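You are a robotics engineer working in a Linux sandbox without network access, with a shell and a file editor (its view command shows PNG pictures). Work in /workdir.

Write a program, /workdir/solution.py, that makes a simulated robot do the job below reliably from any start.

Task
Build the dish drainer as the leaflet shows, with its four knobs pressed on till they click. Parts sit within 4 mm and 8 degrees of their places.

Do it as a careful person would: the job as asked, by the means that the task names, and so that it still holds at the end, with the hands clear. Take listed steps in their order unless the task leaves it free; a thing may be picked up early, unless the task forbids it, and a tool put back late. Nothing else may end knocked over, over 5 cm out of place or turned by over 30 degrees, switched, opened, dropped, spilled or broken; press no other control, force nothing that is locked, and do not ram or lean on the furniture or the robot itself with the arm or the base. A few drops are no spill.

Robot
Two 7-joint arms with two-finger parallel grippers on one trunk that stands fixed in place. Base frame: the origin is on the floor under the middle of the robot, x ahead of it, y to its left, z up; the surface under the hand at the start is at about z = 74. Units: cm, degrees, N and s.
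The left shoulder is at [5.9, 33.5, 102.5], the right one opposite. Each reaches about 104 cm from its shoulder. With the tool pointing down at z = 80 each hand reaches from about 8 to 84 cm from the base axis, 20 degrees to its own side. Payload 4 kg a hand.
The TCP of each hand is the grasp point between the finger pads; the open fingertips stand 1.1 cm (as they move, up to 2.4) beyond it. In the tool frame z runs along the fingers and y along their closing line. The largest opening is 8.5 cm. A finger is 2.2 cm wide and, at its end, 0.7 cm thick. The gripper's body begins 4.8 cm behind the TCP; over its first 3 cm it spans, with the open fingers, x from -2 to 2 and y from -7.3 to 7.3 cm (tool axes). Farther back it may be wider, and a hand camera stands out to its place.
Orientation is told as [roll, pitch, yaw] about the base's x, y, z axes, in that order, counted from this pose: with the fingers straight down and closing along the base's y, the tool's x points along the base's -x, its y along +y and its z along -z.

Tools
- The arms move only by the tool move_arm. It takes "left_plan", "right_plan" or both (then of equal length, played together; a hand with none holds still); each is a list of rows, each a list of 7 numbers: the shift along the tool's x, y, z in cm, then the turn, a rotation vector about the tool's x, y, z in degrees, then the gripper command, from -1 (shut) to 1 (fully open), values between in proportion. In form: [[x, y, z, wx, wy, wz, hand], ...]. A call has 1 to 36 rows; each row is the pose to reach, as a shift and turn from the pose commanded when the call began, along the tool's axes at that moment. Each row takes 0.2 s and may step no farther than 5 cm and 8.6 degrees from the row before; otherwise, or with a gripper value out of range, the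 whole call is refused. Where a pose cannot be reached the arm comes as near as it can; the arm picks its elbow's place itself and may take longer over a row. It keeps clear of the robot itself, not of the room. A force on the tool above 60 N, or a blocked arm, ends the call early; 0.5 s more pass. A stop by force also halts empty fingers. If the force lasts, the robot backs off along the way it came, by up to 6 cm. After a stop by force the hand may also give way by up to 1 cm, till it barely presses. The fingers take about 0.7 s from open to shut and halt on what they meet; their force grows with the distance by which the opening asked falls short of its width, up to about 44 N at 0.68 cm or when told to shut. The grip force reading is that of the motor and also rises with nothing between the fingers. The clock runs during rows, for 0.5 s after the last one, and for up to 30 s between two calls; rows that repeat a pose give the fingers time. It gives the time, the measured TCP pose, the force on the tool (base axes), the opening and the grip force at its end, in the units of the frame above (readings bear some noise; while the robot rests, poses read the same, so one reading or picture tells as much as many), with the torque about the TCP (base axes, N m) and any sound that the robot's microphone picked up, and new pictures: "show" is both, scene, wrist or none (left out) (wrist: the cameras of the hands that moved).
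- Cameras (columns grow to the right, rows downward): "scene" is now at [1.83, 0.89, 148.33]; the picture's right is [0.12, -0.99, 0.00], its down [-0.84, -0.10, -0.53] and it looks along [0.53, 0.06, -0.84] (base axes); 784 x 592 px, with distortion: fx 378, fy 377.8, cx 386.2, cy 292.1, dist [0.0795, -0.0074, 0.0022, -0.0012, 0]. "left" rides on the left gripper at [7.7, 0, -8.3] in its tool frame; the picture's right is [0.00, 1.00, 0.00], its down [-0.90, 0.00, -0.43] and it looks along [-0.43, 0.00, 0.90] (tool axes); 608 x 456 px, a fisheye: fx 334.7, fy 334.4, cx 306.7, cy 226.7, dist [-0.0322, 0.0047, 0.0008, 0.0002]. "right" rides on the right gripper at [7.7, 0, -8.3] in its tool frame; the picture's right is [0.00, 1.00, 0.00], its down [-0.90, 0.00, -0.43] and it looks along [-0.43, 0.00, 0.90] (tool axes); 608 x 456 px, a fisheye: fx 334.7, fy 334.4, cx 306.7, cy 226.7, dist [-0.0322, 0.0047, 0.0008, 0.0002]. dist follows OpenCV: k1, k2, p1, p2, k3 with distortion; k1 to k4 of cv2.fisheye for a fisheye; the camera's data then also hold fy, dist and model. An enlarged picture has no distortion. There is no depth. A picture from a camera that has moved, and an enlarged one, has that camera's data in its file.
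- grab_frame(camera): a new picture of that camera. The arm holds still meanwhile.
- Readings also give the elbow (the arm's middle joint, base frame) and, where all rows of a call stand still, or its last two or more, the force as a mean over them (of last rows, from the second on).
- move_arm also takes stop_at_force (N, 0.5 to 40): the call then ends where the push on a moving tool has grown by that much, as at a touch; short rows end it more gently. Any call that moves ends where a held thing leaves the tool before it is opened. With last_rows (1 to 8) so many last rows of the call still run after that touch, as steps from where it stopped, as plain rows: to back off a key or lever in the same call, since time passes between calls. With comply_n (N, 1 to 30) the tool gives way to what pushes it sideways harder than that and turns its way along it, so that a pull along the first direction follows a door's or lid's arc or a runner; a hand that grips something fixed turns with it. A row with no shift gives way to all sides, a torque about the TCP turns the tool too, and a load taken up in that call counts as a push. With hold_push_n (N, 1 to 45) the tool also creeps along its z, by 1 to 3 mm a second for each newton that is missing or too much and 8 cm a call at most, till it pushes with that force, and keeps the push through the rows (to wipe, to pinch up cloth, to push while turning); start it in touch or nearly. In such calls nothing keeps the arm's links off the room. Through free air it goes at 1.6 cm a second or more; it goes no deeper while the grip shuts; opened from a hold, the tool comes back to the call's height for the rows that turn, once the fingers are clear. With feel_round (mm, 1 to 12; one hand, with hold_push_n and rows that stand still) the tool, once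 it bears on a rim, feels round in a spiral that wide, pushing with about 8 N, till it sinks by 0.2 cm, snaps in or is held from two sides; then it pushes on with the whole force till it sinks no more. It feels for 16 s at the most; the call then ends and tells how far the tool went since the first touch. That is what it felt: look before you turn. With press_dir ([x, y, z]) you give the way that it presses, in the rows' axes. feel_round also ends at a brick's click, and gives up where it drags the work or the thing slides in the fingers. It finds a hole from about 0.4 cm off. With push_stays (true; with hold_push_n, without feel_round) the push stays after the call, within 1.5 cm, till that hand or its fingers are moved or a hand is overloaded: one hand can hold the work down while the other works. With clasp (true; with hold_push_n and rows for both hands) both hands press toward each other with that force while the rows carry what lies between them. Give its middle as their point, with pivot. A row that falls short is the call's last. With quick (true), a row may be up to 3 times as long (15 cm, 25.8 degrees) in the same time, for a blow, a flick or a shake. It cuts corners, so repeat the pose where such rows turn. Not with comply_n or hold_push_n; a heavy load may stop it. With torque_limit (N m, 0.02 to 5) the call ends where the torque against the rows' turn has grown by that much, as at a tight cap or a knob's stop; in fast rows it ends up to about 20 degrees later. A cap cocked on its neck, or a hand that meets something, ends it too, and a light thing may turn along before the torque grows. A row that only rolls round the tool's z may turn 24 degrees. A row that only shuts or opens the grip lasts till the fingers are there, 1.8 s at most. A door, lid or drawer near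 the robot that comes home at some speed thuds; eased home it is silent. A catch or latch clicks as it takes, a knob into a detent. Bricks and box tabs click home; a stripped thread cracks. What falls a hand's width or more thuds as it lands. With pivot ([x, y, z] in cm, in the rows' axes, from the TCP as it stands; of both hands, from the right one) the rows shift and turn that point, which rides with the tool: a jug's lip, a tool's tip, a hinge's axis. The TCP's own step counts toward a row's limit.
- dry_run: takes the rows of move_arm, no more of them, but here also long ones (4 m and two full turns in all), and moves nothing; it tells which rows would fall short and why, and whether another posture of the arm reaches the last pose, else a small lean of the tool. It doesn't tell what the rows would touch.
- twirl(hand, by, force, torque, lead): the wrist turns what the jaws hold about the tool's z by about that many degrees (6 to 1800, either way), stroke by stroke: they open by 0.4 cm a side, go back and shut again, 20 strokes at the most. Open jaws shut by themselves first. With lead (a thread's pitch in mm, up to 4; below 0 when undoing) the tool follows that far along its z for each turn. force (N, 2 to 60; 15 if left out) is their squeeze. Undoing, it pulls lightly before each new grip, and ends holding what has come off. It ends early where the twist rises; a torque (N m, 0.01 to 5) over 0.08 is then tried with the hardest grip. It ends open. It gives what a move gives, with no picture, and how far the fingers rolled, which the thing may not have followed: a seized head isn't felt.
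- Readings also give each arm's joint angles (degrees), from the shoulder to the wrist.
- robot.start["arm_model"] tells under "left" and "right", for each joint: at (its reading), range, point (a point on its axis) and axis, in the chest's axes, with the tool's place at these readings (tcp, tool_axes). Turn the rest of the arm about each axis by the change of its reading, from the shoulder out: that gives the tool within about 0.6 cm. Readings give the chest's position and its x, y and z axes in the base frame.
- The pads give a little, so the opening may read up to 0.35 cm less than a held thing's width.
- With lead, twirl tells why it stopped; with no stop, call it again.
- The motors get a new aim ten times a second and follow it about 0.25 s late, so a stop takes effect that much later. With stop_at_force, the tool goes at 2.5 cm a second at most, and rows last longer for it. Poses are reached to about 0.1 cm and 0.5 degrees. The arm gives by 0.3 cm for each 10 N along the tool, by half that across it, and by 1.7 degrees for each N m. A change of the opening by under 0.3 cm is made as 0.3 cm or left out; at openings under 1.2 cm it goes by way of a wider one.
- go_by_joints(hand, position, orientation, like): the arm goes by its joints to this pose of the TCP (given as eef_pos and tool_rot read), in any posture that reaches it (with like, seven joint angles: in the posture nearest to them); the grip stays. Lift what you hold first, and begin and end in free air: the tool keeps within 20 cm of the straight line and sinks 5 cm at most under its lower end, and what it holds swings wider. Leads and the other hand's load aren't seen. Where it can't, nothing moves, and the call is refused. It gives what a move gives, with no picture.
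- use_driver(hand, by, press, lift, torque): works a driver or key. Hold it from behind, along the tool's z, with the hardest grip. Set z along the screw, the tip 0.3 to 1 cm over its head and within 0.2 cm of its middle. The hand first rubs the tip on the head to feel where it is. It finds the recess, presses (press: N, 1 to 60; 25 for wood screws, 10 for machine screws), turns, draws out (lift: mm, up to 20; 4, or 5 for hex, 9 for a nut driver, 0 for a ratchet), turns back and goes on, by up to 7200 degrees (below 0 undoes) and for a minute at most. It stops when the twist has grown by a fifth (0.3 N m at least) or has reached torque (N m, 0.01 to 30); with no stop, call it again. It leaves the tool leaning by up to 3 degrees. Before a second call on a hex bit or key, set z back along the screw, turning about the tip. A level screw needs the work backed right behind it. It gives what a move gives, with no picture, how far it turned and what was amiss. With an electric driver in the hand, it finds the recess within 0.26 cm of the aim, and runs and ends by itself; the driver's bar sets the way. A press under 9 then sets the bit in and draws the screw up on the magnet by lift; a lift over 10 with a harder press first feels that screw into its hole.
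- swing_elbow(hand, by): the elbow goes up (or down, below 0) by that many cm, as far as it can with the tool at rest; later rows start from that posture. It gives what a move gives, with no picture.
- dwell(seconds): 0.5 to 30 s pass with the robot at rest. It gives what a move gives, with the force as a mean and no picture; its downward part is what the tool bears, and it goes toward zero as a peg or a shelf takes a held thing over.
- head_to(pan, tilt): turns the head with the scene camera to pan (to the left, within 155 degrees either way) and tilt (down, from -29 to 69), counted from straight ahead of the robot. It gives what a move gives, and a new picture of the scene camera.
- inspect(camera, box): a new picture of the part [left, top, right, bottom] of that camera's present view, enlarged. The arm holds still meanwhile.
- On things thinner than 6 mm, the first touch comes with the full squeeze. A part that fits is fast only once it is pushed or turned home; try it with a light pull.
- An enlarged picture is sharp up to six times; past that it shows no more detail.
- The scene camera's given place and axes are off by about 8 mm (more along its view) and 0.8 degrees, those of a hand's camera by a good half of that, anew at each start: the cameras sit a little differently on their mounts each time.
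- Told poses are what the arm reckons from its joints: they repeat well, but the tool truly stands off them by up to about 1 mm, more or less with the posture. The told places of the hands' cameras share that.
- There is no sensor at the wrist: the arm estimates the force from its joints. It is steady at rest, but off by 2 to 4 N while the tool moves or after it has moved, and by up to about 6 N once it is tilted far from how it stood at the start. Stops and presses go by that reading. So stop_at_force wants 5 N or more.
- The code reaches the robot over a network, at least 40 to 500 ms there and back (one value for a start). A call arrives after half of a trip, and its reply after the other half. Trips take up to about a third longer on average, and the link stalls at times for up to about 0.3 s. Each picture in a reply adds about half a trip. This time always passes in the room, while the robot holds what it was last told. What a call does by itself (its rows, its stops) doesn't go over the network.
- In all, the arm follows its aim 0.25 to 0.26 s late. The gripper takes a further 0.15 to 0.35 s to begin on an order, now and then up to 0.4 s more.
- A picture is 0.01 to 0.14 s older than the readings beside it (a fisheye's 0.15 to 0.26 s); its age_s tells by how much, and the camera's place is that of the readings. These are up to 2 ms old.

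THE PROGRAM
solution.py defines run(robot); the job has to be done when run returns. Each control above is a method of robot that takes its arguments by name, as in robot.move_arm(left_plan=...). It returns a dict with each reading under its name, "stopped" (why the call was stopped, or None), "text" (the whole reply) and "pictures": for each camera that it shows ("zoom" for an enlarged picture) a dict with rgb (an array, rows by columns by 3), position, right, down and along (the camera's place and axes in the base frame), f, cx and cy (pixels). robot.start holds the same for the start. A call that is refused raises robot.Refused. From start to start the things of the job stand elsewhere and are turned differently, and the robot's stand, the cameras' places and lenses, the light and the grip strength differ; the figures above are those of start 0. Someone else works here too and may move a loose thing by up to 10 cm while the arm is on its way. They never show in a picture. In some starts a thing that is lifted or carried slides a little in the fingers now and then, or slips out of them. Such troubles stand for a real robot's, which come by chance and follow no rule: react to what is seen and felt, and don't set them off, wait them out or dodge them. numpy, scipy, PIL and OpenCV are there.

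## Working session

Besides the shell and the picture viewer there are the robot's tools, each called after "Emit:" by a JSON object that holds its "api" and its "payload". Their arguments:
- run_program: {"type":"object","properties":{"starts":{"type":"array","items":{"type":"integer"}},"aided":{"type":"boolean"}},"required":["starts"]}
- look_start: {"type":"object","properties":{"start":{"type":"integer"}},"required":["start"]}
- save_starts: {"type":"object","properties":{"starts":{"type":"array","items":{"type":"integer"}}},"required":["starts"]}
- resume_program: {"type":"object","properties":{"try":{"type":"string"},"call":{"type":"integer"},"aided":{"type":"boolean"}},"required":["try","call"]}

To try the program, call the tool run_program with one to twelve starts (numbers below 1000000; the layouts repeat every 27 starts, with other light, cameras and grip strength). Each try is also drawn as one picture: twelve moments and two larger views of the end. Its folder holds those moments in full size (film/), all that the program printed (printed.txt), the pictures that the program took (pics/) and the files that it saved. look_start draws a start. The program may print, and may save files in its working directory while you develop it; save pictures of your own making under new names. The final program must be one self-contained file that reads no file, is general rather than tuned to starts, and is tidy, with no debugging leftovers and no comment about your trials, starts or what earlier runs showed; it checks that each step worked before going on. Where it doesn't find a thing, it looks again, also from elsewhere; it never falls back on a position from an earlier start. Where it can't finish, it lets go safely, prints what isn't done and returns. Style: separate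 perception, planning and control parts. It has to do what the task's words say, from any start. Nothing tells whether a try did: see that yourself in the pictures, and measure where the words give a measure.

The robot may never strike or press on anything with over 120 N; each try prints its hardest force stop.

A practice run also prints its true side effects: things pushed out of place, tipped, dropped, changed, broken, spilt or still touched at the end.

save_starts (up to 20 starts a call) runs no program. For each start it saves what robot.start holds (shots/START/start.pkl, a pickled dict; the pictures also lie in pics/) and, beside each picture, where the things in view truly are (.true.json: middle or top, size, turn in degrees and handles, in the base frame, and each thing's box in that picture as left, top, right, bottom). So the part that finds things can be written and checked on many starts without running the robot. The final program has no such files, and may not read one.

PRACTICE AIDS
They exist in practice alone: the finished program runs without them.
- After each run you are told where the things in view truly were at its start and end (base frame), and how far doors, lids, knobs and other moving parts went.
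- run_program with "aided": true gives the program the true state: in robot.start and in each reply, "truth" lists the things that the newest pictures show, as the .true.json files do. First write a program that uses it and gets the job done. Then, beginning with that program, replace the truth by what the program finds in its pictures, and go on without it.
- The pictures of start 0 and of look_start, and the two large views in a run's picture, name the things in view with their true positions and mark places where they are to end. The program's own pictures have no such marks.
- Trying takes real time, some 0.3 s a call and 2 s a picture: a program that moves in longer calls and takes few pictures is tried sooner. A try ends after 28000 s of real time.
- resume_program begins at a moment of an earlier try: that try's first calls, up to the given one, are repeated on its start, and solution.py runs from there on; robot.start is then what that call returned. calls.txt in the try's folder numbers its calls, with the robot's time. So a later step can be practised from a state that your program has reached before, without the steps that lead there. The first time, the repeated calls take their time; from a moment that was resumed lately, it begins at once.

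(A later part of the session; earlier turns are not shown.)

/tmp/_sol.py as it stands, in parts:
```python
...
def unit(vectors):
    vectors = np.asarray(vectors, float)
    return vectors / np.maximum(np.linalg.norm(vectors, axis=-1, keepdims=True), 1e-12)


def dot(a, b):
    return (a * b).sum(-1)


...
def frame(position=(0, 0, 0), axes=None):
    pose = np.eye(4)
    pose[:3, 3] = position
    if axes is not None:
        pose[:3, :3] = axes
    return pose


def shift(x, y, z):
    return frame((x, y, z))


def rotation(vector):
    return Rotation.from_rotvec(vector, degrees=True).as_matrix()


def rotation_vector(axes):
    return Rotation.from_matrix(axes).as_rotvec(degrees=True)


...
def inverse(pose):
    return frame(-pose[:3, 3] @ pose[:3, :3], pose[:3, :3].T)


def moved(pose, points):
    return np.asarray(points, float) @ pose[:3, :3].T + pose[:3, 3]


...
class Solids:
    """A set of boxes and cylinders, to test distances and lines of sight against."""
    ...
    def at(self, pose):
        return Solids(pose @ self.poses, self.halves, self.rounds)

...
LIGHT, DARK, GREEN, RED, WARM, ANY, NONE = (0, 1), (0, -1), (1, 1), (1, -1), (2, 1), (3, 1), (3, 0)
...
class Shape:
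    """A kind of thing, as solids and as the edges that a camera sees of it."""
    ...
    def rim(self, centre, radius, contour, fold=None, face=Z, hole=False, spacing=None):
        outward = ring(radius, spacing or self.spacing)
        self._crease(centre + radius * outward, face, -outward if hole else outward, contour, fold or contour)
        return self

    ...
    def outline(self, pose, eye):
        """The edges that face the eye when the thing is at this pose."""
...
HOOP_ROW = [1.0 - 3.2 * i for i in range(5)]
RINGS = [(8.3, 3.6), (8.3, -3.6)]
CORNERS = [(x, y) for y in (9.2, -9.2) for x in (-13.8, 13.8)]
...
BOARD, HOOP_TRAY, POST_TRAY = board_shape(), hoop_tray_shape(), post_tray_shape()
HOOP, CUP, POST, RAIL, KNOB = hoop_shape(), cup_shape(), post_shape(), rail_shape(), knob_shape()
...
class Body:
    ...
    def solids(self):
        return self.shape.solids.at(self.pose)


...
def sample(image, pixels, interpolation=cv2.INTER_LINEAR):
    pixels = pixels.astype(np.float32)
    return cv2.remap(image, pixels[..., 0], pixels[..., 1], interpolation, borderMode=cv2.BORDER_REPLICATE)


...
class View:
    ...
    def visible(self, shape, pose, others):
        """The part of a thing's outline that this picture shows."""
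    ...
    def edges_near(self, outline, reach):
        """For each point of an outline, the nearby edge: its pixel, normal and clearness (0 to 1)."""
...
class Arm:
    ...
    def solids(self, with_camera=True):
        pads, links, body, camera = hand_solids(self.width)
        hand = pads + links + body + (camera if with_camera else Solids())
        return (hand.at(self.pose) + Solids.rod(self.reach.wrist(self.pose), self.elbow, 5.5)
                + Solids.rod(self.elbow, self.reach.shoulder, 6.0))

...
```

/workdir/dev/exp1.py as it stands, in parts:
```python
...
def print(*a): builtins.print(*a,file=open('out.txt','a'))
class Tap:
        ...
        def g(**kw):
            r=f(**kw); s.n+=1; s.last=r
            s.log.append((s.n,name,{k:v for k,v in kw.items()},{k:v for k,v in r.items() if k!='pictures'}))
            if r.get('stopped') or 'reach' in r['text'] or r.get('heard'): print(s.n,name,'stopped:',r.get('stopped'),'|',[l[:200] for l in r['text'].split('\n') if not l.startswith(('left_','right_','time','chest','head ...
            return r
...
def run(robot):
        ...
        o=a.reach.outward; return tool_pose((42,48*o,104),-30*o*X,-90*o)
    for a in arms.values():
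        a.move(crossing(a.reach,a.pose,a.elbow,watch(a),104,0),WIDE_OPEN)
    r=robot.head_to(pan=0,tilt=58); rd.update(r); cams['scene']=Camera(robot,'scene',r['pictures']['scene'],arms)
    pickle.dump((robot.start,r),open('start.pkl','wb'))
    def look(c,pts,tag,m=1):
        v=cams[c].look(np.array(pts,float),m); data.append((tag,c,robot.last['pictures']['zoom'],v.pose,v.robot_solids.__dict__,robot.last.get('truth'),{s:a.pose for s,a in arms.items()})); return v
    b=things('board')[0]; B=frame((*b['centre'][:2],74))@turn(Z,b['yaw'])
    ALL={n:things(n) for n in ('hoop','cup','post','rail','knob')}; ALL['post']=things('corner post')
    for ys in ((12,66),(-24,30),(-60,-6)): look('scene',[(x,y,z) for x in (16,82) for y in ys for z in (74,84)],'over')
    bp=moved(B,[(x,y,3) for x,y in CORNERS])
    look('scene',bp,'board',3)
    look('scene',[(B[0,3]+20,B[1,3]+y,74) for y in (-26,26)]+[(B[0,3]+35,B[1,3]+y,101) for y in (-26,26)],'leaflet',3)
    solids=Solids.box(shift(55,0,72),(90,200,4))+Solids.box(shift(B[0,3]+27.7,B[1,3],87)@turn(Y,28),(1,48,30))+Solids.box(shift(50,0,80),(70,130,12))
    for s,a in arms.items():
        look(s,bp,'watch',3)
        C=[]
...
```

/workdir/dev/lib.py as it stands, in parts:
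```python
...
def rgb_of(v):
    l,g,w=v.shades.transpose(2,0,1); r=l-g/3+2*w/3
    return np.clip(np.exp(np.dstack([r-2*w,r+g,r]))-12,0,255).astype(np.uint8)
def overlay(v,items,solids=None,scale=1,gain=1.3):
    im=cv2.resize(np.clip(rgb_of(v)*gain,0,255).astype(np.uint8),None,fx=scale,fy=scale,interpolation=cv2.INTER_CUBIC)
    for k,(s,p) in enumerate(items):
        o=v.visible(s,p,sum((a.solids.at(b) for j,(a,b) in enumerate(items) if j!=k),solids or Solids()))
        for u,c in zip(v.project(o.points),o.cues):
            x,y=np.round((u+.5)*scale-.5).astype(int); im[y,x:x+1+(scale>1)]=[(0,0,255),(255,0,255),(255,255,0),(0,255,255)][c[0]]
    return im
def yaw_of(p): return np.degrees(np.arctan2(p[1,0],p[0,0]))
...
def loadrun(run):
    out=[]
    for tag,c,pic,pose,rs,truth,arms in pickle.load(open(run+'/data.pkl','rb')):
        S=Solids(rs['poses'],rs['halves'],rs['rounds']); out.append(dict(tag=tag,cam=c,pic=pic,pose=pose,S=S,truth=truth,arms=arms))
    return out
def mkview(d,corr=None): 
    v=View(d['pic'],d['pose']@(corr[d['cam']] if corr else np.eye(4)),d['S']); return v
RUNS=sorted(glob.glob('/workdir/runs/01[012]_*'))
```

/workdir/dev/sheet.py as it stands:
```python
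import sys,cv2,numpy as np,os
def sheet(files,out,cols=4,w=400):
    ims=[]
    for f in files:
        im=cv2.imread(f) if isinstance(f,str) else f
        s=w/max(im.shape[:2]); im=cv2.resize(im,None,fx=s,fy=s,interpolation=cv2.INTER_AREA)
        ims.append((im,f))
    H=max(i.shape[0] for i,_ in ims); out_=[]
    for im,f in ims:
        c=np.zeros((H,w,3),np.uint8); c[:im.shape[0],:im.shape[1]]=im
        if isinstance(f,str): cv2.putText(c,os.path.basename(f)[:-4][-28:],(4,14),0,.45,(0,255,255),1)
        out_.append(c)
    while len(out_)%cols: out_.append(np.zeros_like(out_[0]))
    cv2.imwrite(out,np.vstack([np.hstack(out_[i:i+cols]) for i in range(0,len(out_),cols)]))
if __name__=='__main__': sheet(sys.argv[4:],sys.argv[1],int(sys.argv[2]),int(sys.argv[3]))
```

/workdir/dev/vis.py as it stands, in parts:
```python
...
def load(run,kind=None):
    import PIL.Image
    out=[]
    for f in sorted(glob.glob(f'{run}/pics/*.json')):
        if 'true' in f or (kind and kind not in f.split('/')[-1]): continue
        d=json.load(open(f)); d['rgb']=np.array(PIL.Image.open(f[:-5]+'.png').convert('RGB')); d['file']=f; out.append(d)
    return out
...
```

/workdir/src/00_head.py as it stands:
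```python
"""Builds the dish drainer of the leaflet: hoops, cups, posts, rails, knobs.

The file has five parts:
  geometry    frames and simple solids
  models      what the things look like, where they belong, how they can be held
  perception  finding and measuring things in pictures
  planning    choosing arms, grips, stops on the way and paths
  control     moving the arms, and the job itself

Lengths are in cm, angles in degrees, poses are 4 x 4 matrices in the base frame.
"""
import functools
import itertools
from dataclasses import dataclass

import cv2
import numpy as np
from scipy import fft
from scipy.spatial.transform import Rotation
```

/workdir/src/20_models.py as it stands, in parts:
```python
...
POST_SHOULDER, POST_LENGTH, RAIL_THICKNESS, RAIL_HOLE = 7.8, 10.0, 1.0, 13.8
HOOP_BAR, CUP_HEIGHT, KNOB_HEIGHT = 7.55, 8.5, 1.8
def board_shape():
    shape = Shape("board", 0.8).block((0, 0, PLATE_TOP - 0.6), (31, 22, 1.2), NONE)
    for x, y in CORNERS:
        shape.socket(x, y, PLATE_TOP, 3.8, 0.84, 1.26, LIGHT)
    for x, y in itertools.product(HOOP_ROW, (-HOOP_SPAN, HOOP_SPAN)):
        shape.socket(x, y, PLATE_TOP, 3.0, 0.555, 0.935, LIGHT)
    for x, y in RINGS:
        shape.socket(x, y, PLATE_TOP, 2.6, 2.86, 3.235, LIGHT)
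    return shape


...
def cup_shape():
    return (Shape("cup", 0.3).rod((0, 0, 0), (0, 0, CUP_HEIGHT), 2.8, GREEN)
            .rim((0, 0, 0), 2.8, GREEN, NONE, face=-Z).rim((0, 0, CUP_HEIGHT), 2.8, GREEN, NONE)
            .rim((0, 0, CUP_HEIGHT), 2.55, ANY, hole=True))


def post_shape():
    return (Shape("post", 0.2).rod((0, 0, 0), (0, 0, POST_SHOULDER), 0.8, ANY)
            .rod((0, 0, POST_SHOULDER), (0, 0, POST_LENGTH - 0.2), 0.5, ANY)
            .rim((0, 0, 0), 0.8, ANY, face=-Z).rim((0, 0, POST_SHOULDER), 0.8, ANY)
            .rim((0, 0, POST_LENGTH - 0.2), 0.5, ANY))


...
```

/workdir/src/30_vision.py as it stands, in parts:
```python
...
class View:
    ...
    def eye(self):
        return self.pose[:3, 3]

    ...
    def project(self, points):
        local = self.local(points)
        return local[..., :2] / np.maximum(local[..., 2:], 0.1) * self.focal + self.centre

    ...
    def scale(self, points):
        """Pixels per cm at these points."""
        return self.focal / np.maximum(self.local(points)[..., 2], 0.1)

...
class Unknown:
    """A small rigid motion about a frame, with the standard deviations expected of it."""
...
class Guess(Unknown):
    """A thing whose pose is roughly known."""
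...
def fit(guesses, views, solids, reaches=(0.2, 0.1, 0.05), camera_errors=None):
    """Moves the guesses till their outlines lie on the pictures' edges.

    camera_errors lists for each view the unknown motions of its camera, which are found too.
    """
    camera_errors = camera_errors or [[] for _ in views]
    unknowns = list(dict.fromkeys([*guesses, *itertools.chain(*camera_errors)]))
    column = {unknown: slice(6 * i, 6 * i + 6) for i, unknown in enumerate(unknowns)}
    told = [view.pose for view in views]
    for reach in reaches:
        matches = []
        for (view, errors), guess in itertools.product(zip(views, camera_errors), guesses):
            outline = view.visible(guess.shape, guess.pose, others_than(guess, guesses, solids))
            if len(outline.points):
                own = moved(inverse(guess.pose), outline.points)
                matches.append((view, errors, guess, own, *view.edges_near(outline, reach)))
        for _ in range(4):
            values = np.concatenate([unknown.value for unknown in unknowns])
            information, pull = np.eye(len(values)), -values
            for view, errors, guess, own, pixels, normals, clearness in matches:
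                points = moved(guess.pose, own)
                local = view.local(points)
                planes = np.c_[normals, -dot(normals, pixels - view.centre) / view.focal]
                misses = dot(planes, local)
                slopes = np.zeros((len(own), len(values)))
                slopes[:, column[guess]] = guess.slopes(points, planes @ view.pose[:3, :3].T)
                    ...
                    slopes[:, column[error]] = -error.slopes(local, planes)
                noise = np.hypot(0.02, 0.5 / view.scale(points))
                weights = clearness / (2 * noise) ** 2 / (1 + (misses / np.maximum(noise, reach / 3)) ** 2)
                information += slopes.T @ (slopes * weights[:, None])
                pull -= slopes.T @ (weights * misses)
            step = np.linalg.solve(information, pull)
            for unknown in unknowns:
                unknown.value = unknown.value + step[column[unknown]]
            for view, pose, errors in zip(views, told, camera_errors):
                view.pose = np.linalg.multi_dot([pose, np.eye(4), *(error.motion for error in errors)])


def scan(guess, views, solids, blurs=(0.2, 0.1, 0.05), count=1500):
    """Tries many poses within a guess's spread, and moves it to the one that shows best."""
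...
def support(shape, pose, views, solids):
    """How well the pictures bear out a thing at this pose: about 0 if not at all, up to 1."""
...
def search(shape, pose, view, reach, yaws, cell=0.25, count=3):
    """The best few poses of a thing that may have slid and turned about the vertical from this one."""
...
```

View /workdir/dev/o.png

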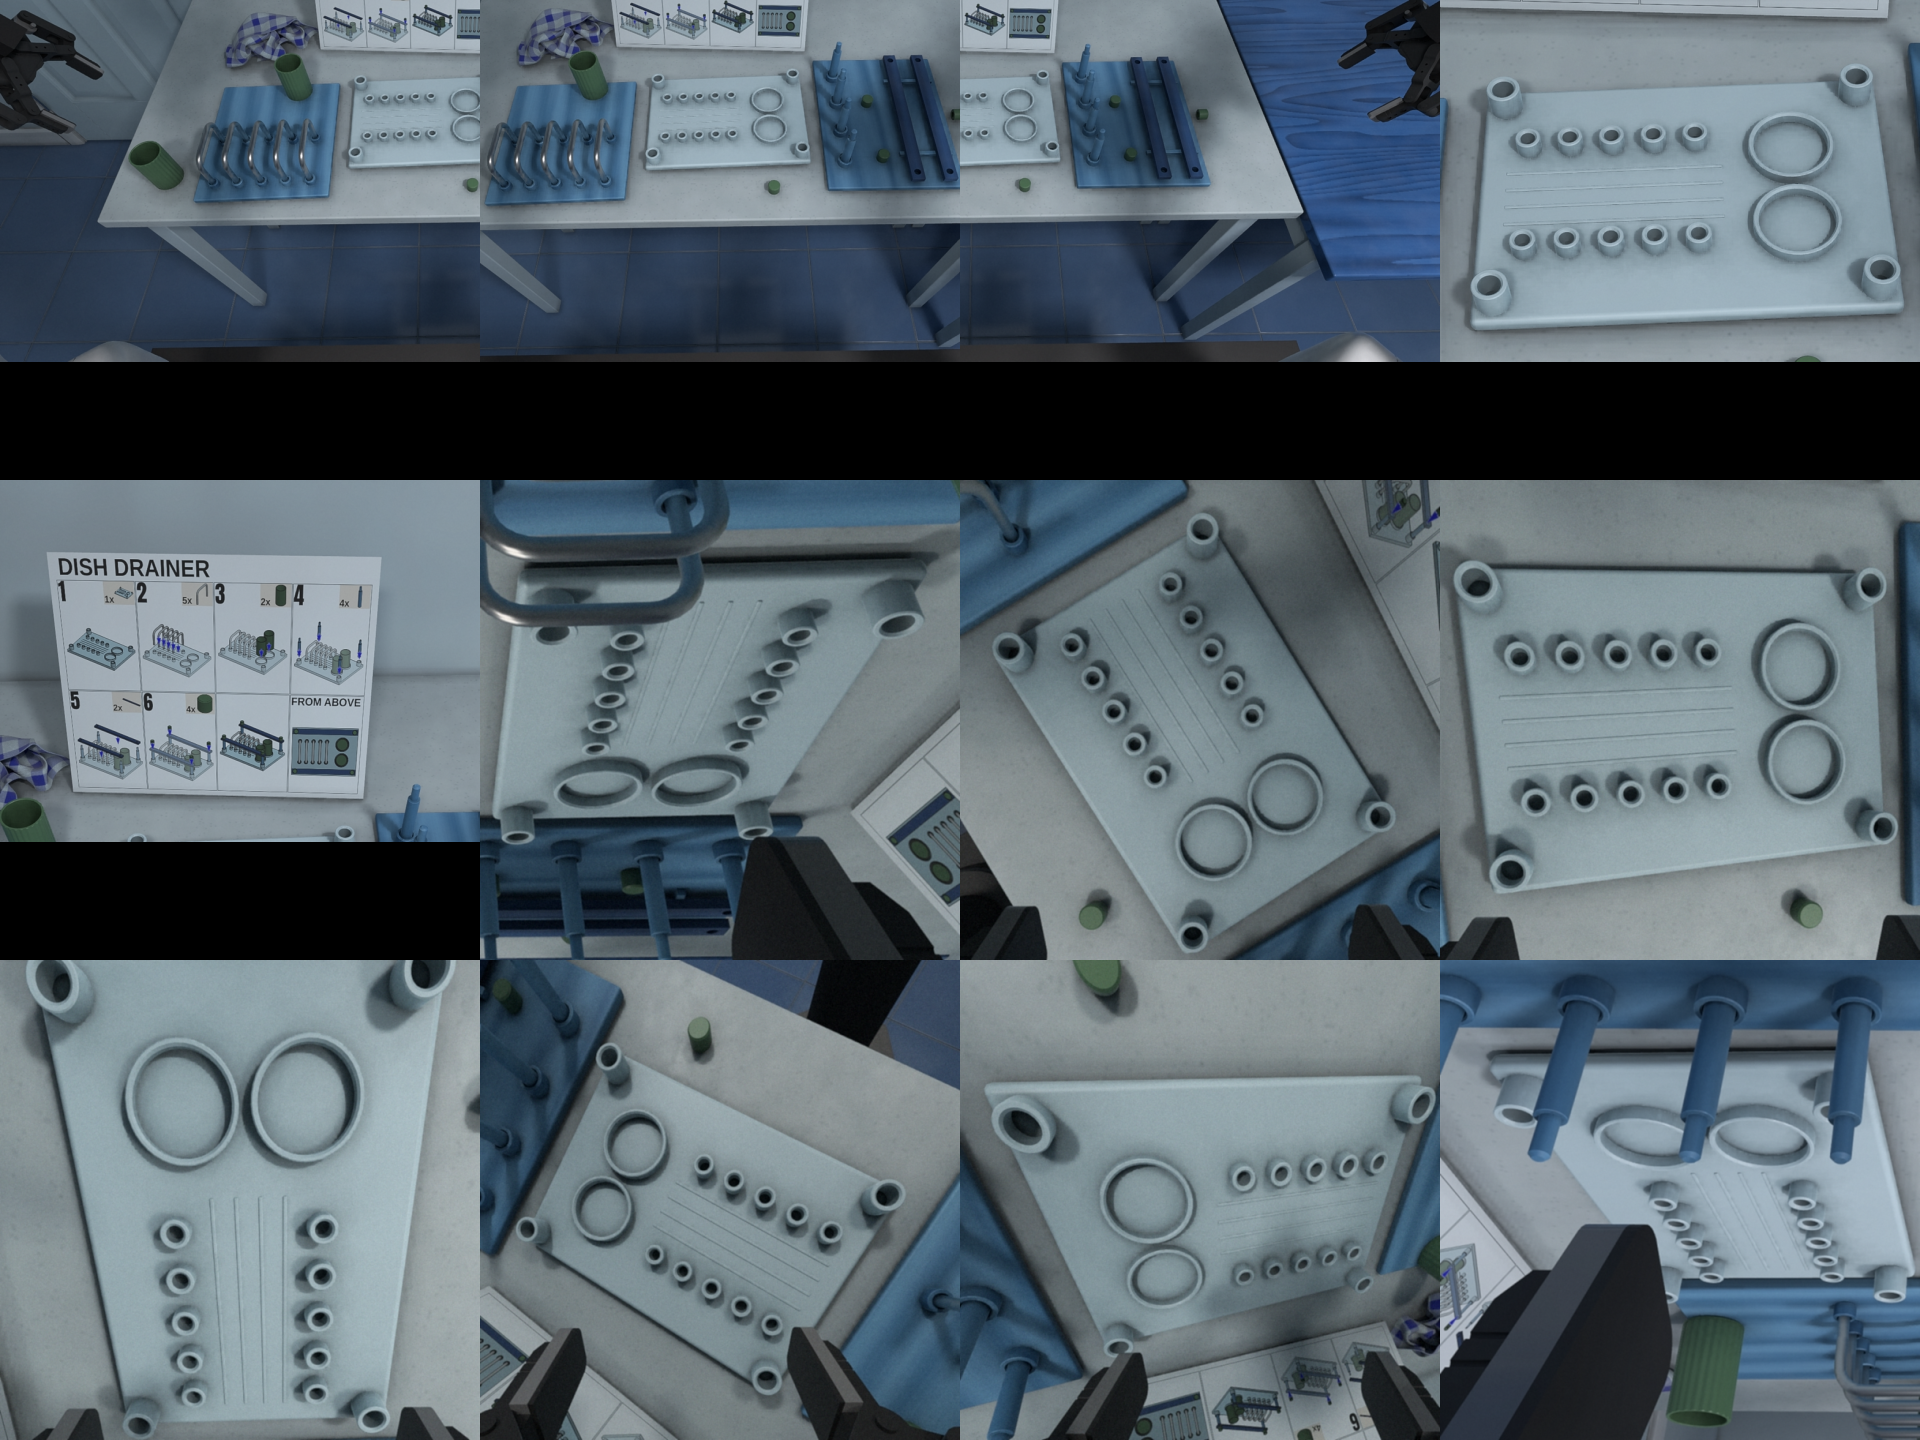

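```bash
cd /workdir; sed -i 's/from scipy import fft/from scipy import fft, optimize/' src/00_head.py
cat >> src/30_vision.py <<'E'


def align(views, sightings, guess, error):
    """Moves a guess and a camera's error till the thing lies in each view where it was sighted."""
    points = guess.shape.solids.poses[:, :3, 3]

    def misses(values):
        guess.value, error.value = values[:6], values[6:]
        found = [values]
        for view, sighting in zip(views, sightings):
            seen = moved(view.pose @ inverse(view.pose @ error.motion) @ guess.pose, points)
            found.append(((view.project(seen) - view.project(moved(sighting, points)))
                          / view.scale(seen)[:, None] / 0.1).ravel())
        return np.concatenate(found)

    misses(optimize.least_squares(misses, np.zeros(12), loss="soft_l1").x)
E
python - <<'E'
import re
s=open('/workdir/src/30_vision.py').read()
old='''    told = [view.pose for view in views]
    for reach in reaches:
        matches = []
'''
new='''    told = [view.pose for view in views]

    def place_cameras():
        for view, pose, errors in zip(views, told, camera_errors):
            view.pose = np.linalg.multi_dot([pose, np.eye(4), *(error.motion for error in errors)])

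    place_cameras()
    for reach in reaches:
        matches = []
'''
assert old in s; s=s.replace(old,new)
old='''            for view, pose, errors in zip(views, told, camera_errors):
                view.pose = np.linalg.multi_dot([pose, np.eye(4), *(error.motion for error in errors)])


def scan'''
new='''            place_cameras()


def scan'''
assert old in s; s=s.replace(old,new)
open('/workdir/src/30_vision.py','w').write(s)
E
cat > dev/a3.py <<'E'
exec(open('/workdir/dev/lib.py').read())
def one(run):
    D=loadrun(run); tb=[t for t in D[1]['truth'] if 'board' in t['name']][0]; t0=time.time()
    v=mkview(D[3]); g=Guess(BOARD,search(BOARD,frame((*tb['centre'][:2],74)),v,4,range(-102,-78,3))[0],(.3,.3,0),(0,0,2)); scan(g,[v],Solids()); fit([g],[v],Solids()); B0=g.pose
    corr={}; Bs={}; s=''
    for h in ('left','right'):
        V=[mkview(d) for d in D if d['cam']==h and d['tag'] in('calib',)]
        M=[];S=[]
        for v in V:
            p=search(BOARD,B0,v,4,(-2,0,2),count=1)[0]; q=Guess(BOARD,p,(.3,.3,.5),(.7,.7,1.5)); scan(q,[v],Solids()); fit([q],[v],Solids(),(.2,.1,.1,.05)); M.append(q.pose); S.append(support(BOARD,q.pose,[v],Solids()))
        ok=[i for i in range(len(V)) if S[i]>.6]
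        E=Unknown(np.eye(4),.5,.8); g=Guess(BOARD,B0,(2,2,.5),(0,0,2))
        align([V[i] for i in ok],[M[i] for i in ok],g,E)
        errs=[[E,Unknown(np.eye(4),.03,.04)] for v in V]
        fit([g],V,Solids(),(.15,.08,.05),errs)
        corr[h]=E.motion; Bs[h]=g.pose
        s+=f" | {h[0]} {min(S):.2f} {(g.pose[:3,3]-(*tb['centre'][:2],74)).round(2)} {yaw_of(g.pose)-tb['yaw']:.1f} sup {min(support(BOARD,g.pose,[v],Solids()) for v in V):.2f} res {max(np.abs(e[1].value).max() for e in errs):.1f}"
    B=frame((Bs['left'][:3,3]+Bs['right'][:3,3])/2,Bs['left'][:3,:3])
    v=mkview(D[3]); g=Guess(BOARD,B,0,0); E=Unknown(np.eye(4),(.8,.8,1.5),.8); align([v],[B0],g,E)
    fit([g],[v],Solids(),(.15,.1,.05,.05),[[E]]); corr['scene']=E.motion
    print(run[-2:],s,'| sc',corr['scene'][:3,3].round(1),rotation_vector(corr['scene'][:3,:3]).round(1),round(support(BOARD,B,[v],Solids()),2),round(time.time()-t0),flush=True)
    return run,(corr,B,Bs)
import multiprocessing as mp
out=dict(mp.Pool(2).map(one,RUNS))
pickle.dump(out,open('dev/cal.pkl','wb'))
E
OMP_NUM_THREADS=1 python dev/a3.py
```

```text
35  | l 0.94 [-0.03  0.09 -0.18] -0.0 sup 0.94 res 0.7 | r 0.92 [-0.1  -0.09 -0.11] 0.1 sup 0.90 res 1.9 | sc [0.1 0.4 0.1] [ 0.6  0.8 -0.4] 0.98 4
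30  | l 0.96 [-0.03  0.02 -0.14] 0.4 sup 0.96 res 1.3 | r 0.08 [-0.01 -0.   -0.19] 0.1 sup 0.82 res 1.4 | sc [ 0.3 -0.3 -0.3] [-1.1 -0.3 -0. ] 0.97 4
36  | l 0.96 [-0.07  0.05 -0.12] 0.3 sup 0.96 res 1.4 | r 0.90 [-0.11 -0.01 -0.03] 0.0 sup 0.90 res 1.5 | sc [ 0.   0.1 -0.8] [ 0.  -0.7 -0.5] 0.96 4
31  | l 0.95 [-0.01 -0.03 -0.15] 0.4 sup 0.95 res 0.9 | r 0.91 [-0.   -0.03 -0.12] 0.5 sup 0.91 res 1.0 | sc [-0.3 -0.2  0.1] [ 0.  -0.8  0.2] 0.97 4
38  | l 0.08 [ 0.02  0.05 -0.09] 0.3 sup 0.94 res 0.7 | r 0.91 [ 0.04  0.07 -0.21] 0.4 sup 0.91 res 1.3 | sc [ 0.  -0.5  1.5] [-0.1  0.5 -0.3] 0.97 4
32  | l 0.94 [-0.09 -0.09 -0.13] -0.5 sup 0.95 res 1.1 | r 0.91 [-0.02 -0.02 -0.22] -0.4 sup 0.91 res 1.1 | sc [-0.3  0.3  2.9] [ 1.  -0.7  0.6] 0.96 4
42  | l 0.96 [-0.01 -0.05 -0.08] 0.5 sup 0.96 res 1.1 | r 0.92 [ 0.02 -0.04 -0.08] 0.6 sup 0.92 res 1.3 | sc [ 0.1  0.7 -1.9] [ 0.1 -0.3 -0.4] 0.98 4
45  | l 0.95 [-0.01  0.   -0.15] 0.0 sup 0.96 res 0.6 | r 0.92 [-0.03  0.04 -0.01] -0.0 sup 0.91 res 2.3 | sc [-0.  -0.3 -1.3] [-0.4  0.3  0.5] 0.98 4
43  | l 0.88 [-0.02 -0.02 -0.17] 0.1 sup 0.90 res 3.3 | r 0.88 [ 0.03  0.02 -0.14] 0.1 sup 0.89 res 1.1 | sc [ 0.4  0.2 -1.5] [-0.1 -0.2  0.2] 0.96 4
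48  | l 0.96 [-0.02 -0.04 -0.11] -0.3 sup 0.96 res 1.6 | r 0.94 [ 0.07 -0.04 -0.18] -0.3 sup 0.93 res 1.6 | sc [0.8 0.1 1.3] [-0.4 -0.1 -0.2] 0.97 4
44  | l 0.95 [-0.03 -0.06 -0.05] -0.2 sup 0.95 res 0.9 | r 0.90 [ 0.   -0.09 -0.07] -0.4 sup 0.90 res 1.4 | sc [-0.2 -0.6 -0.6] [-0.1 -0.   0.8] 0.95 4
52  | l 0.96 [-0.05  0.02 -0.03] 0.7 sup 0.96 res 1.6 | r 0.93 [ 0.04 -0.07 -0.12] 0.2 sup 0.93 res 1.4 | sc [ 0.3 -0.4 -0.4] [ 0.1 -0.4 -0.4] 0.98 4
53  | l 0.96 [-0.08 -0.05 -0.12] -0.3 sup 0.96 res 0.9 | r 0.79 [-0.1  -0.04 -0.25] -0.4 sup 0.80 res 1.3 | sc [-0.4  0.5 -0.1] [ 0.2 -0.2  0.7] 0.98 4
60  | l 0.95 [-0.05 -0.02 -0.11] -0.5 sup 0.95 res 1.2 | r 0.18 [ 0.03  0.04 -0.27] -0.5 sup 0.93 res 1.6 | sc [-0.2  0.6  0.1] [-1.1 -0.5  0.9] 0.95 4
54  | l 0.94 [-0.03 -0.   -0.18] -0.2 sup 0.95 res 1.3 | r 0.88 [-0.02 -0.04 -0.03] -0.2 sup 0.88 res 1.3 | sc [-0.3  0.  -0.8] [ 0.1 -0.1 -0.1] 0.96 4
64  | l 0.04 [-0.02 -0.01 -0.22] 0.5 sup 0.91 res 1.4 | r 0.74 [ 0.03 -0.02 -0.09] 0.1 sup 0.76 res 1.7 | sc [-0.4 -0.8  2.5] [ 0.1 -0.7 -0.3] 0.97 4
55  | l 0.95 [ 0.02 -0.03 -0.17] 0.0 sup 0.95 res 1.0 | r 0.07 [ 0.03 -0.06 -0.24] -0.1 sup 0.93 res 1.9 | sc [-0.5 -0.3 -0. ] [-0.3 -0.1 -0.5] 0.98 4
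67  | l 0.93 [ 0.09  0.07 -0.1 ] -0.1 sup 0.93 res 1.5 | r 0.89 [ 0.09 -0.03 -0.09] -0.0 sup 0.90 res 1.1 | sc [-0.2 -0.1 -1.1] [-0.3  0.8  0.9] 0.98 4
68  | l 0.95 [-0.04 -0.06 -0.1 ] -0.1 sup 0.96 res 0.8 | r 0.89 [-0.03 -0.03 -0.12] -0.0 sup 0.89 res 0.8 | sc [ 0.2 -0.6 -1.1] [ 0.2 -0.4 -1.3] 0.96 4
```

```bash
cd /workdir; cat >> dev/lib.py <<'E'
CAL=pickle.load(open('/workdir/dev/cal.pkl','rb'))
KIND={'plate hoop':HOOP,'cutlery cup':CUP,'corner post':POST,'side rail':RAIL,'post knob':KNOB}
HALF={'hoop':4.05,'cup':4.25,'post':5,'rail':.5,'knob':.9}
def tpose(t):
    s=KIND[t['name']]; yaw=t['yaw']+(90 if s is HOOP else 0)
    return s,frame(np.array(t['centre'])-HALF[s.name]*Z,rotation(yaw*Z))
def bgr(d): return d['pic']['rgb'][...,::-1].copy()
E
cat > dev/t12.py <<'E'
exec(open('/workdir/dev/lib.py').read())
ims=[]
for run in RUNS[1:5]:
    D=loadrun(run); corr,B,_=CAL[run]
    for kind in ('cup','corner post','knob','rail'):
        d=[d for d in D if d['tag']=='pre '+kind]
        if not d: ims.append(np.zeros((600,600,3),np.uint8)); continue
        d=d[0]; v=mkview(d,corr)
        t=min([t for t in d['truth'] if kind in t['name']],key=lambda t:np.linalg.norm(np.subtract(t['centre'],d['arms'][d['cam']][:3,3])[:2]))
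        s,p=tpose(t); g=Guess(s,p,.2,(0,0,1)); fit([g],[v],Solids())
        print(run[-2:],kind,(g.value*g.spread).round(2),round(support(s,g.pose,[v],Solids()),2))
        im=overlay(v,[(s,g.pose)],scale=2); 
        px=v.project(s.outline(g.pose,v.eye).points)*2; c=np.clip(((px.min(0)+px.max(0))/2),0,1200).astype(int); r=int(min(np.ptp(px,axis=0).max()/2+30,500))
        ims.append(im[max(0,c[1]-r):c[1]+r,max(0,c[0]-r):c[0]+r])
sheet(ims,'dev/o.png',4,450)
E
python dev/t12.py
```

```text
31 cup [ 0.07  0.08 -0.39  0.    0.    0.  ] 0.73
31 corner post [-0.03 -0.04 -0.09  0.    0.    0.  ] 0.71
31 knob [ 0.13  0.05 -0.17  0.    0.   -0.  ] 0.9
31 rail [ 0.   -0.02  0.04  0.    0.    0.05] 0.68
32 cup [ 0.02  0.02 -0.14  0.    0.    0.  ] 0.89
32 corner post [-0.    0.05 -0.21  0.    0.    0.  ] 0.68
32 knob [ 0.18  0.09 -0.14  0.    0.   -0.  ] 0.88
32 rail [-0.    0.07  0.06  0.    0.    0.45] 0.64
35 cup [-0.1   0.19 -0.31  0.    0.    0.  ] 0.87
35 corner post [ 0.01 -0.02  0.12  0.    0.    0.  ] 0.72
35 rail [ 0.   -0.    0.12  0.    0.    0.31] 0.72
36 cup [-0.01  0.12 -0.26  0.    0.   -0.  ] 0.91
36 corner post [-0.05 -0.07 -0.03  0.    0.    0.  ] 0.72
36 knob [ 0.1   0.02 -0.12  0.    0.    0.  ] 0.9
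36 rail [ 0.   -0.01  0.18  0.    0.   -0.11] 0.63
```

View /workdir/dev/o.png

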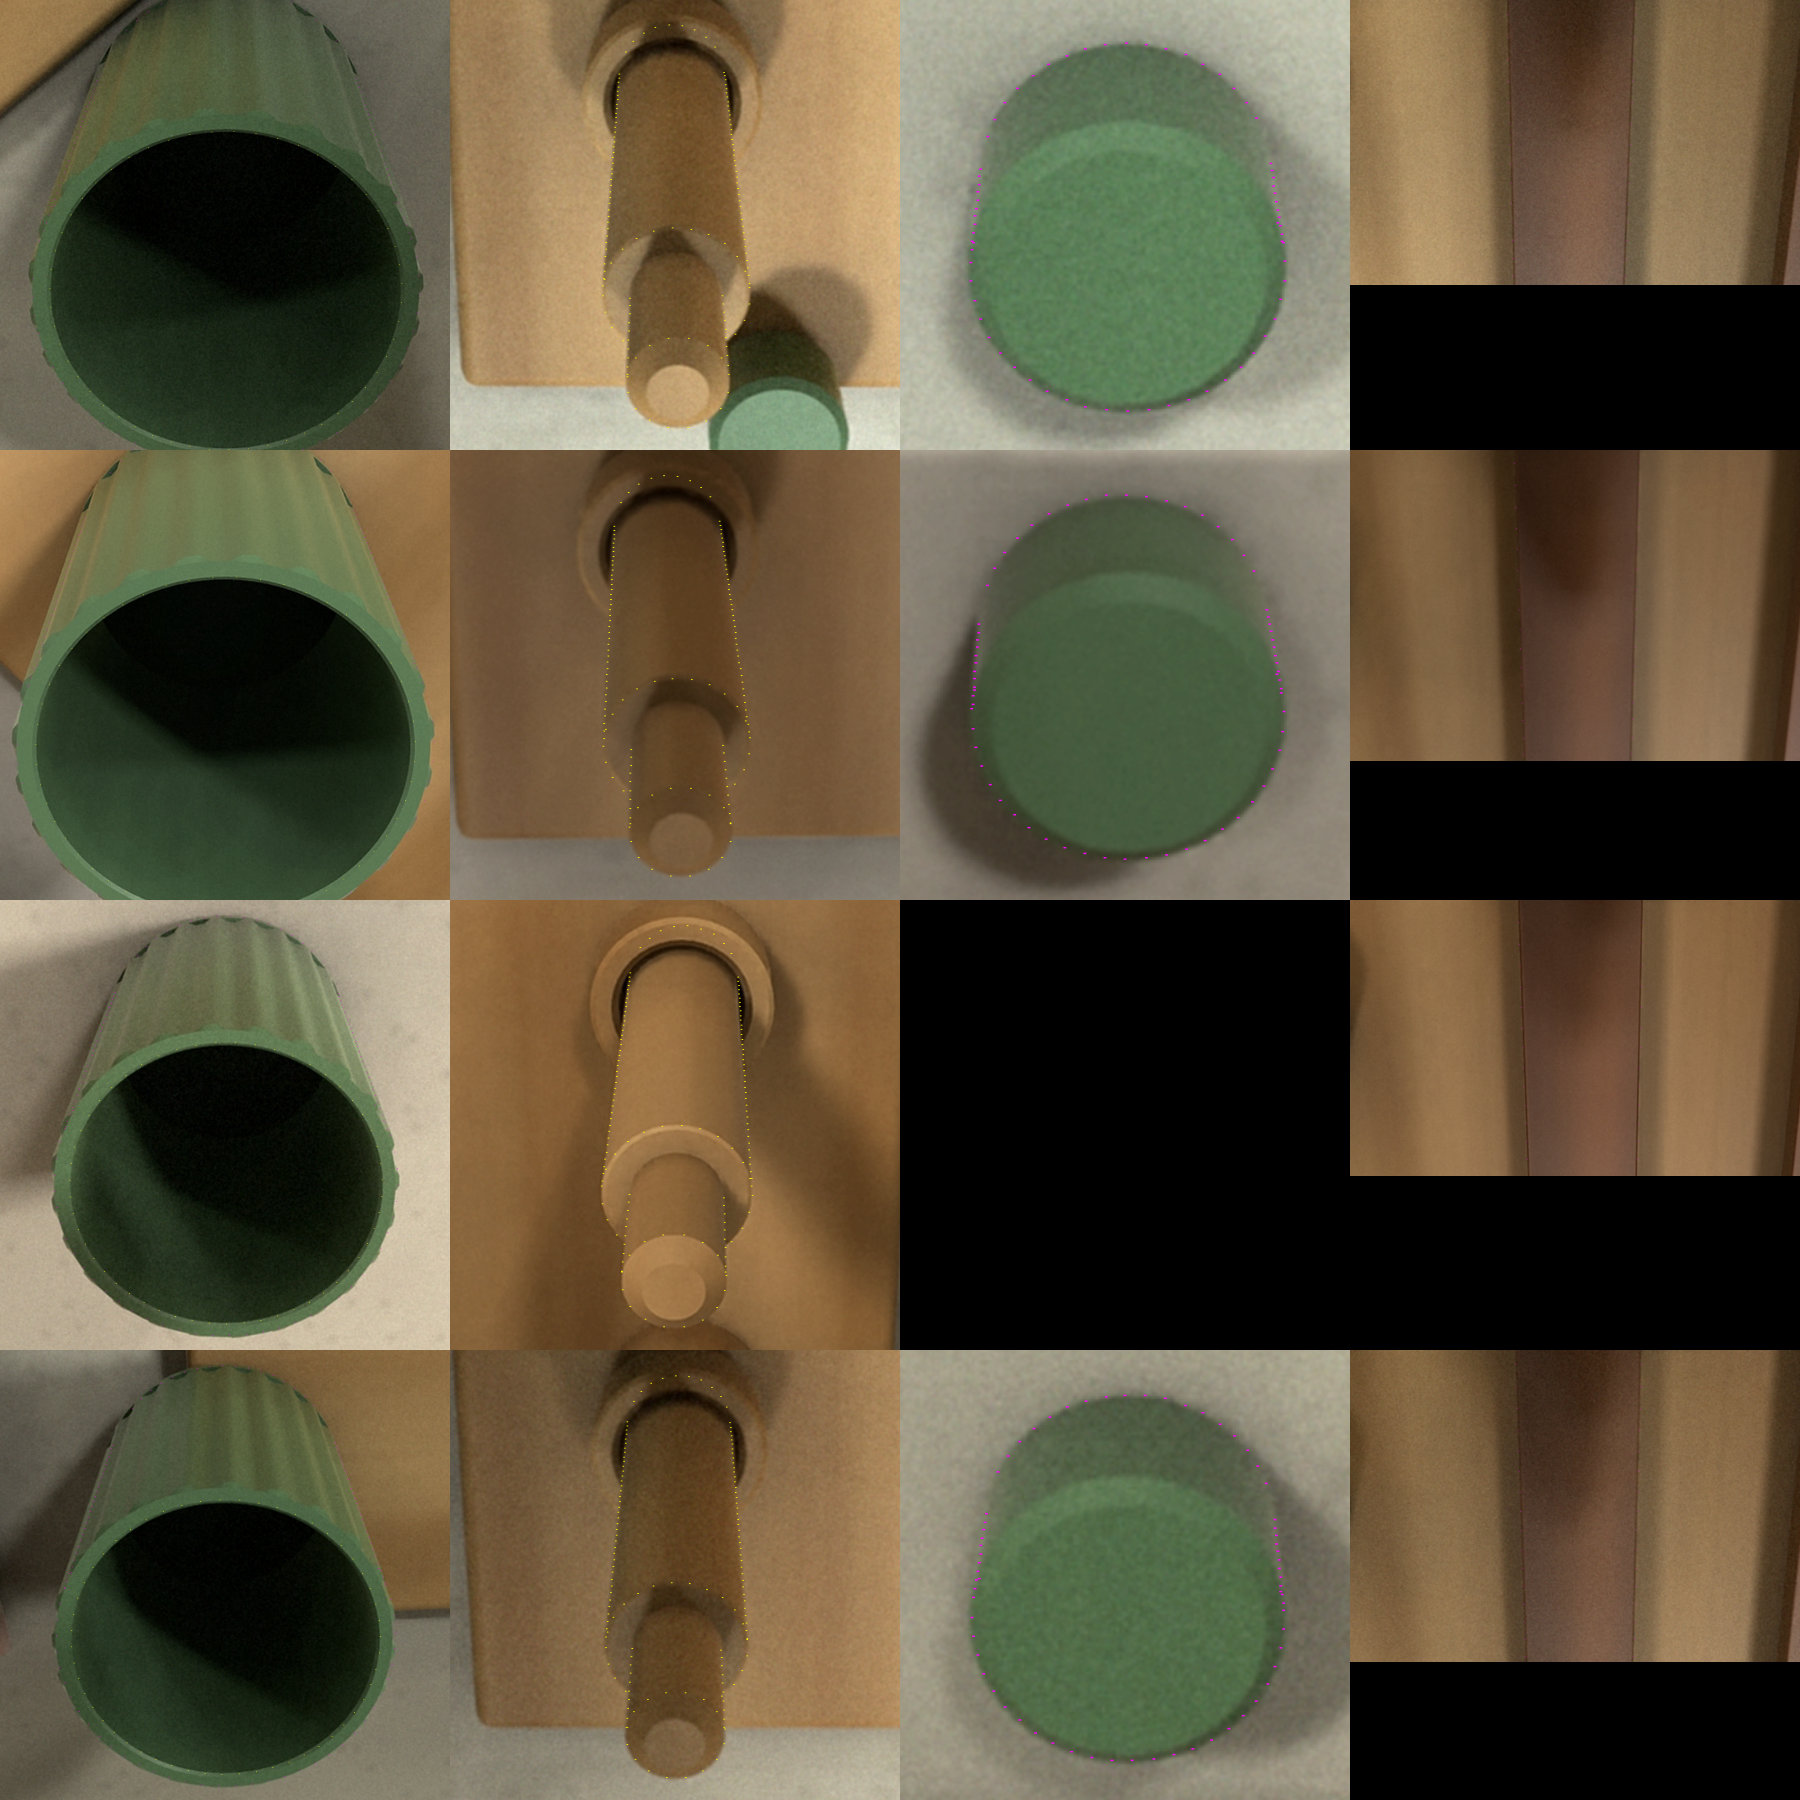

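```bash
cd /workdir; cat > dev/t13.py <<'E'
exec(open('/workdir/dev/lib.py').read())
# regress radius and height of rims
def rims(name,cs,r,z,cue,hole,fold=None,face=Z):
    s=Shape(name,.15)
    for x,y in cs: s.rim((x,y,z),r,cue,fold,hole=hole,face=face)
    s.cs=np.array(cs); s.r=r; s.z=z; return s
HS=list(itertools.product(HOOP_ROW,(-4.8,4.8)))
G={'board':[rims('c in',CORNERS,.84,3.8,LIGHT,1),rims('c out',CORNERS,1.26,3.8,LIGHT,0),rims('h in',HS,.555,3,LIGHT,1),rims('h out',HS,.935,3,LIGHT,0),rims('r in',RINGS,2.86,2.6,LIGHT,1),rims('r out',RINGS,3.235,2.6,LIGHT,0)],
'cup':[rims('in',[(0,0)],2.55,8.5,LIGHT,1),rims('out',[(0,0)],2.8,8.5,GREEN,0,NONE),rims('bot',[(0,0)],2.8,0,GREEN,0,NONE,-Z)],
'post':[rims('sh',[(0,0)],.8,7.8,ANY,0),rims('pin',[(0,0)],.5,9.8,ANY,0),rims('top',[(0,0)],.3,10,ANY,0)],
'knob':[rims('top',[(0,0)],1.1,1.65,GREEN,0,NONE),rims('bot',[(0,0)],1.1,0,GREEN,0,NONE,-Z),rims('face',[(0,0)],.93,1.8,ANY,0)]}
A={}
for run in RUNS:
    D=loadrun(run); corr,B,Bs=CAL[run]
    for d in D:
        if d['cam']=='scene' or not(d['tag']=='calib' or d['tag'].startswith('pre')): continue
        v=mkview(d,corr); items=[(BOARD,Bs[d['cam']])] if d['tag']=='calib' else []
        items+=[tpose(t) for t in d['truth'] if t['name'] in KIND and t['tilt']<1]
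        S=sum((s.solids.at(p) for s,p in items),Solids())
        for s,p in items:
            if s.name not in G: continue
            for f in G[s.name]:
                o=v.visible(f,p,S)
                if len(o.points)<3: continue
                px,n,c=v.edges_near(o,.12); sc=v.scale(o.points)
                res=dot(px-v.project(o.points),n)/sc
                loc=moved(inverse(p),o.points); k=np.argmin(np.linalg.norm(loc[:,None,:2]-f.cs,axis=-1),1); rad=unit(np.c_[loc[:,:2]-f.cs[k],0*k])@p[:3,:3].T
                J=np.stack([dot(v.project(o.points+.01*w)-v.project(o.points),n)/sc/.01 for w in (rad,Z)],1)
                ok=c>.6; A.setdefault((s.name,f.name,f.r,f.z),[]).append(np.c_[J,res][ok])
for k,a in A.items():
    a=np.vstack(a); x=np.linalg.lstsq(a[:,:2],a[:,2],rcond=None)[0]; print(k,len(a),'dr %.3f dz %.3f rms %.3f'%(*x,np.std(a[:,:2]@x-a[:,2])))
E
python dev/t13.py
```

```text
('board', 'c in', 0.84, 3.8) 24712 dr -0.020 dz -0.031 rms 0.036
('board', 'c out', 1.26, 3.8) 35004 dr 0.003 dz 0.046 rms 0.042
('board', 'h in', 0.555, 3) 43023 dr -0.026 dz -0.040 rms 0.034
('board', 'h out', 0.935, 3) 71761 dr -0.002 dz 0.010 rms 0.034
('board', 'r in', 2.86, 2.6) 44668 dr -0.005 dz -0.067 rms 0.035
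('board', 'r out', 3.235, 2.6) 49950 dr 0.001 dz 0.037 rms 0.032
('knob', 'bot', 1.1, 0) 1554 dr -0.029 dz 0.052 rms 0.058
('knob', 'top', 1.1, 1.65) 2493 dr -0.007 dz -0.011 rms 0.057
('knob', 'face', 0.93, 1.8) 3286 dr 0.023 dz 0.009 rms 0.057
('cup', 'bot', 2.8, 0) 1707 dr -0.029 dz 0.111 rms 0.048
('cup', 'in', 2.55, 8.5) 2895 dr -0.050 dz 0.022 rms 0.053
('cup', 'out', 2.8, 8.5) 2039 dr -0.021 dz -0.029 rms 0.055
('post', 'sh', 0.8, 7.8) 2149 dr -0.013 dz 0.004 rms 0.053
('post', 'pin', 0.5, 9.8) 1417 dr 0.006 dz -0.014 rms 0.051
('post', 'top', 0.3, 10) 883 dr 0.017 dz 0.034 rms 0.054
```

```bash
cd /workdir; python - <<'E'
s=open('/workdir/src/20_models.py').read()
s=s.replace("PLATE_TOP, 3.8, 0.84, 1.26","PLATE_TOP, 3.68, 0.82, 1.26").replace("PLATE_TOP, 3.0, 0.555, 0.935","PLATE_TOP, 2.86, 0.53, 0.935").replace("PLATE_TOP, 2.6, 2.86, 3.235","PLATE_TOP, 2.46, 2.855, 3.235")
s=s.replace('''.rim((0, 0, 0), 2.8, GREEN, NONE, face=-Z).rim((0, 0, CUP_HEIGHT), 2.8, GREEN, NONE)
            .rim((0, 0, CUP_HEIGHT), 2.55, ANY, hole=True))''','''.rim((0, 0, 0.1), 2.78, GREEN, NONE, face=-Z).rim((0, 0, CUP_HEIGHT), 2.78, GREEN, NONE)
            .rim((0, 0, CUP_HEIGHT), 2.5, LIGHT, hole=True))''')
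s=s.replace('''.rim((0, 0, POST_LENGTH - 0.2), 0.5, ANY))''','''.rim((0, 0, POST_LENGTH - 0.2), 0.5, ANY).rim((0, 0, POST_LENGTH), 0.31, NONE, ANY))''')
open('/workdir/src/20_models.py','w').write(s)
E
OMP_NUM_THREADS=1 python dev/a3.py | cut -c1-140 | tail -5
cat > dev/t14.py <<'E'
exec(open('/workdir/dev/lib.py').read())
ims=[]
def top(v,P,rx,ry,z,cell=.1):
    g=np.stack(np.meshgrid(np.arange(-rx,rx,cell),-np.arange(-ry,ry,cell)),-1); pts=moved(P,np.dstack([g,np.full(g.shape[:2],z)]))
    return sample(rgb_of(v),v.project(pts)).astype(float)
for kind,vi in (('hoop',0),('post',2)):
    acc=[]
    for run in RUNS:
        D=loadrun(run); corr,B,Bs=CAL[run]; v=mkview(D[vi],corr)
        T=[t for d in D[:3] for t in d['truth'] if kind in t['name']]; c=np.array(list({tuple(t['centre']) for t in T}))
        if len(c)!=(5 if kind=='hoop' else 4): continue
        u=np.linalg.svd((c-c.mean(0))[:,:2])[2][0]
        if kind=='hoop': u*=np.sign(u[1]); P=frame((*c.mean(0)[:2],74),rotation((np.degrees(np.arctan2(u[1],u[0]))-90)*Z))@shift(6,0,0)
        else: u*=np.sign(u[0]); P=frame((*c.mean(0)[:2],74),rotation(np.degrees(np.arctan2(u[1],u[0]))*Z))@shift(0,-8.6,0)
        acc.append(top(v,P,20,16,1.2))
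        if kind=='post': print([moved(inverse(P),t['centre']).round(1).tolist() for t in D[2]['truth'] if 'rail' in t['name']],end=' ')
    m=np.median(acc,0); w=np.log(m[...,0]+12)-np.log(m[...,2]+12)
    for ax,r in ((0,20),(1,16)):
        pr=(w[140:180].mean(0) if ax==0 else w[:,250:290].mean(1)); g=np.diff(pr); print(kind,'xy'[ax],[round((i+.5)*.1-r,2)*(1,-1)[ax] for i in (np.argmax(g),np.argmin(g))])
    ims.append(np.clip(m*1.4,0,255).astype(np.uint8))
sheet(ims,'dev/o.png',2,500)
E
python dev/t14.py
```

```text
54  | l 0.95 [-0.03  0.   -0.05] -0.2 sup 0.94 res 1.2 | r 0.88 [-0.01 -0.04  0.1 ] -0.2 sup 0.88 res 1.3 | sc [-0.4  0.  -0.8] [ 0.1 -0.1 -
64  | l 0.89 [-0.02 -0.01 -0.09] 0.4 sup 0.90 res 1.4 | r 0.73 [ 0.03 -0.02  0.04] 0.1 sup 0.76 res 1.9 | sc [-0.5 -0.9  2.5] [ 0.1 -0.6 -0.
67  | l 0.93 [0.09 0.07 0.02] -0.2 sup 0.93 res 1.4 | r 0.88 [ 0.09 -0.03  0.04] -0.0 sup 0.88 res 1.1 | sc [-0.3 -0.1 -1.1] [-0.4  0.9  0.9
55  | l 0.95 [ 0.03 -0.03 -0.04] -0.1 sup 0.95 res 1.2 | r 0.07 [ 0.03 -0.06 -0.1 ] -0.1 sup 0.92 res 1.8 | sc [-0.6 -0.3 -0. ] [-0.3 -0.1 -
68  | l 0.95 [-0.04 -0.06  0.03] -0.2 sup 0.95 res 0.8 | r 0.89 [-0.03 -0.03  0.02] 0.0 sup 0.89 res 0.7 | sc [ 0.2 -0.6 -1.1] [ 0.2 -0.4 -1
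hoop x [np.float64(13.85), np.float64(-14.45)]
hoop y [np.float64(-12.75), np.float64(12.35)]
numpy/_core/fromnumeric.py:3860: RuntimeWarning: Mean of empty slice.
  return _methods._mean(a, axis=axis, dtype=dtype,
numpy/_core/_methods.py:144: RuntimeWarning: invalid value encountered in scalar divide
  ret = ret.dtype.type(ret / rcount)
Traceback (most recent call last):
  File "/workdir/dev/t14.py", line 17, in <module>
    m=np.median(acc,0); w=np.log(m[...,0]+12)-np.log(m[...,2]+12)
                                 ~^^^^^^^
IndexError: invalid index to scalar variable.
```

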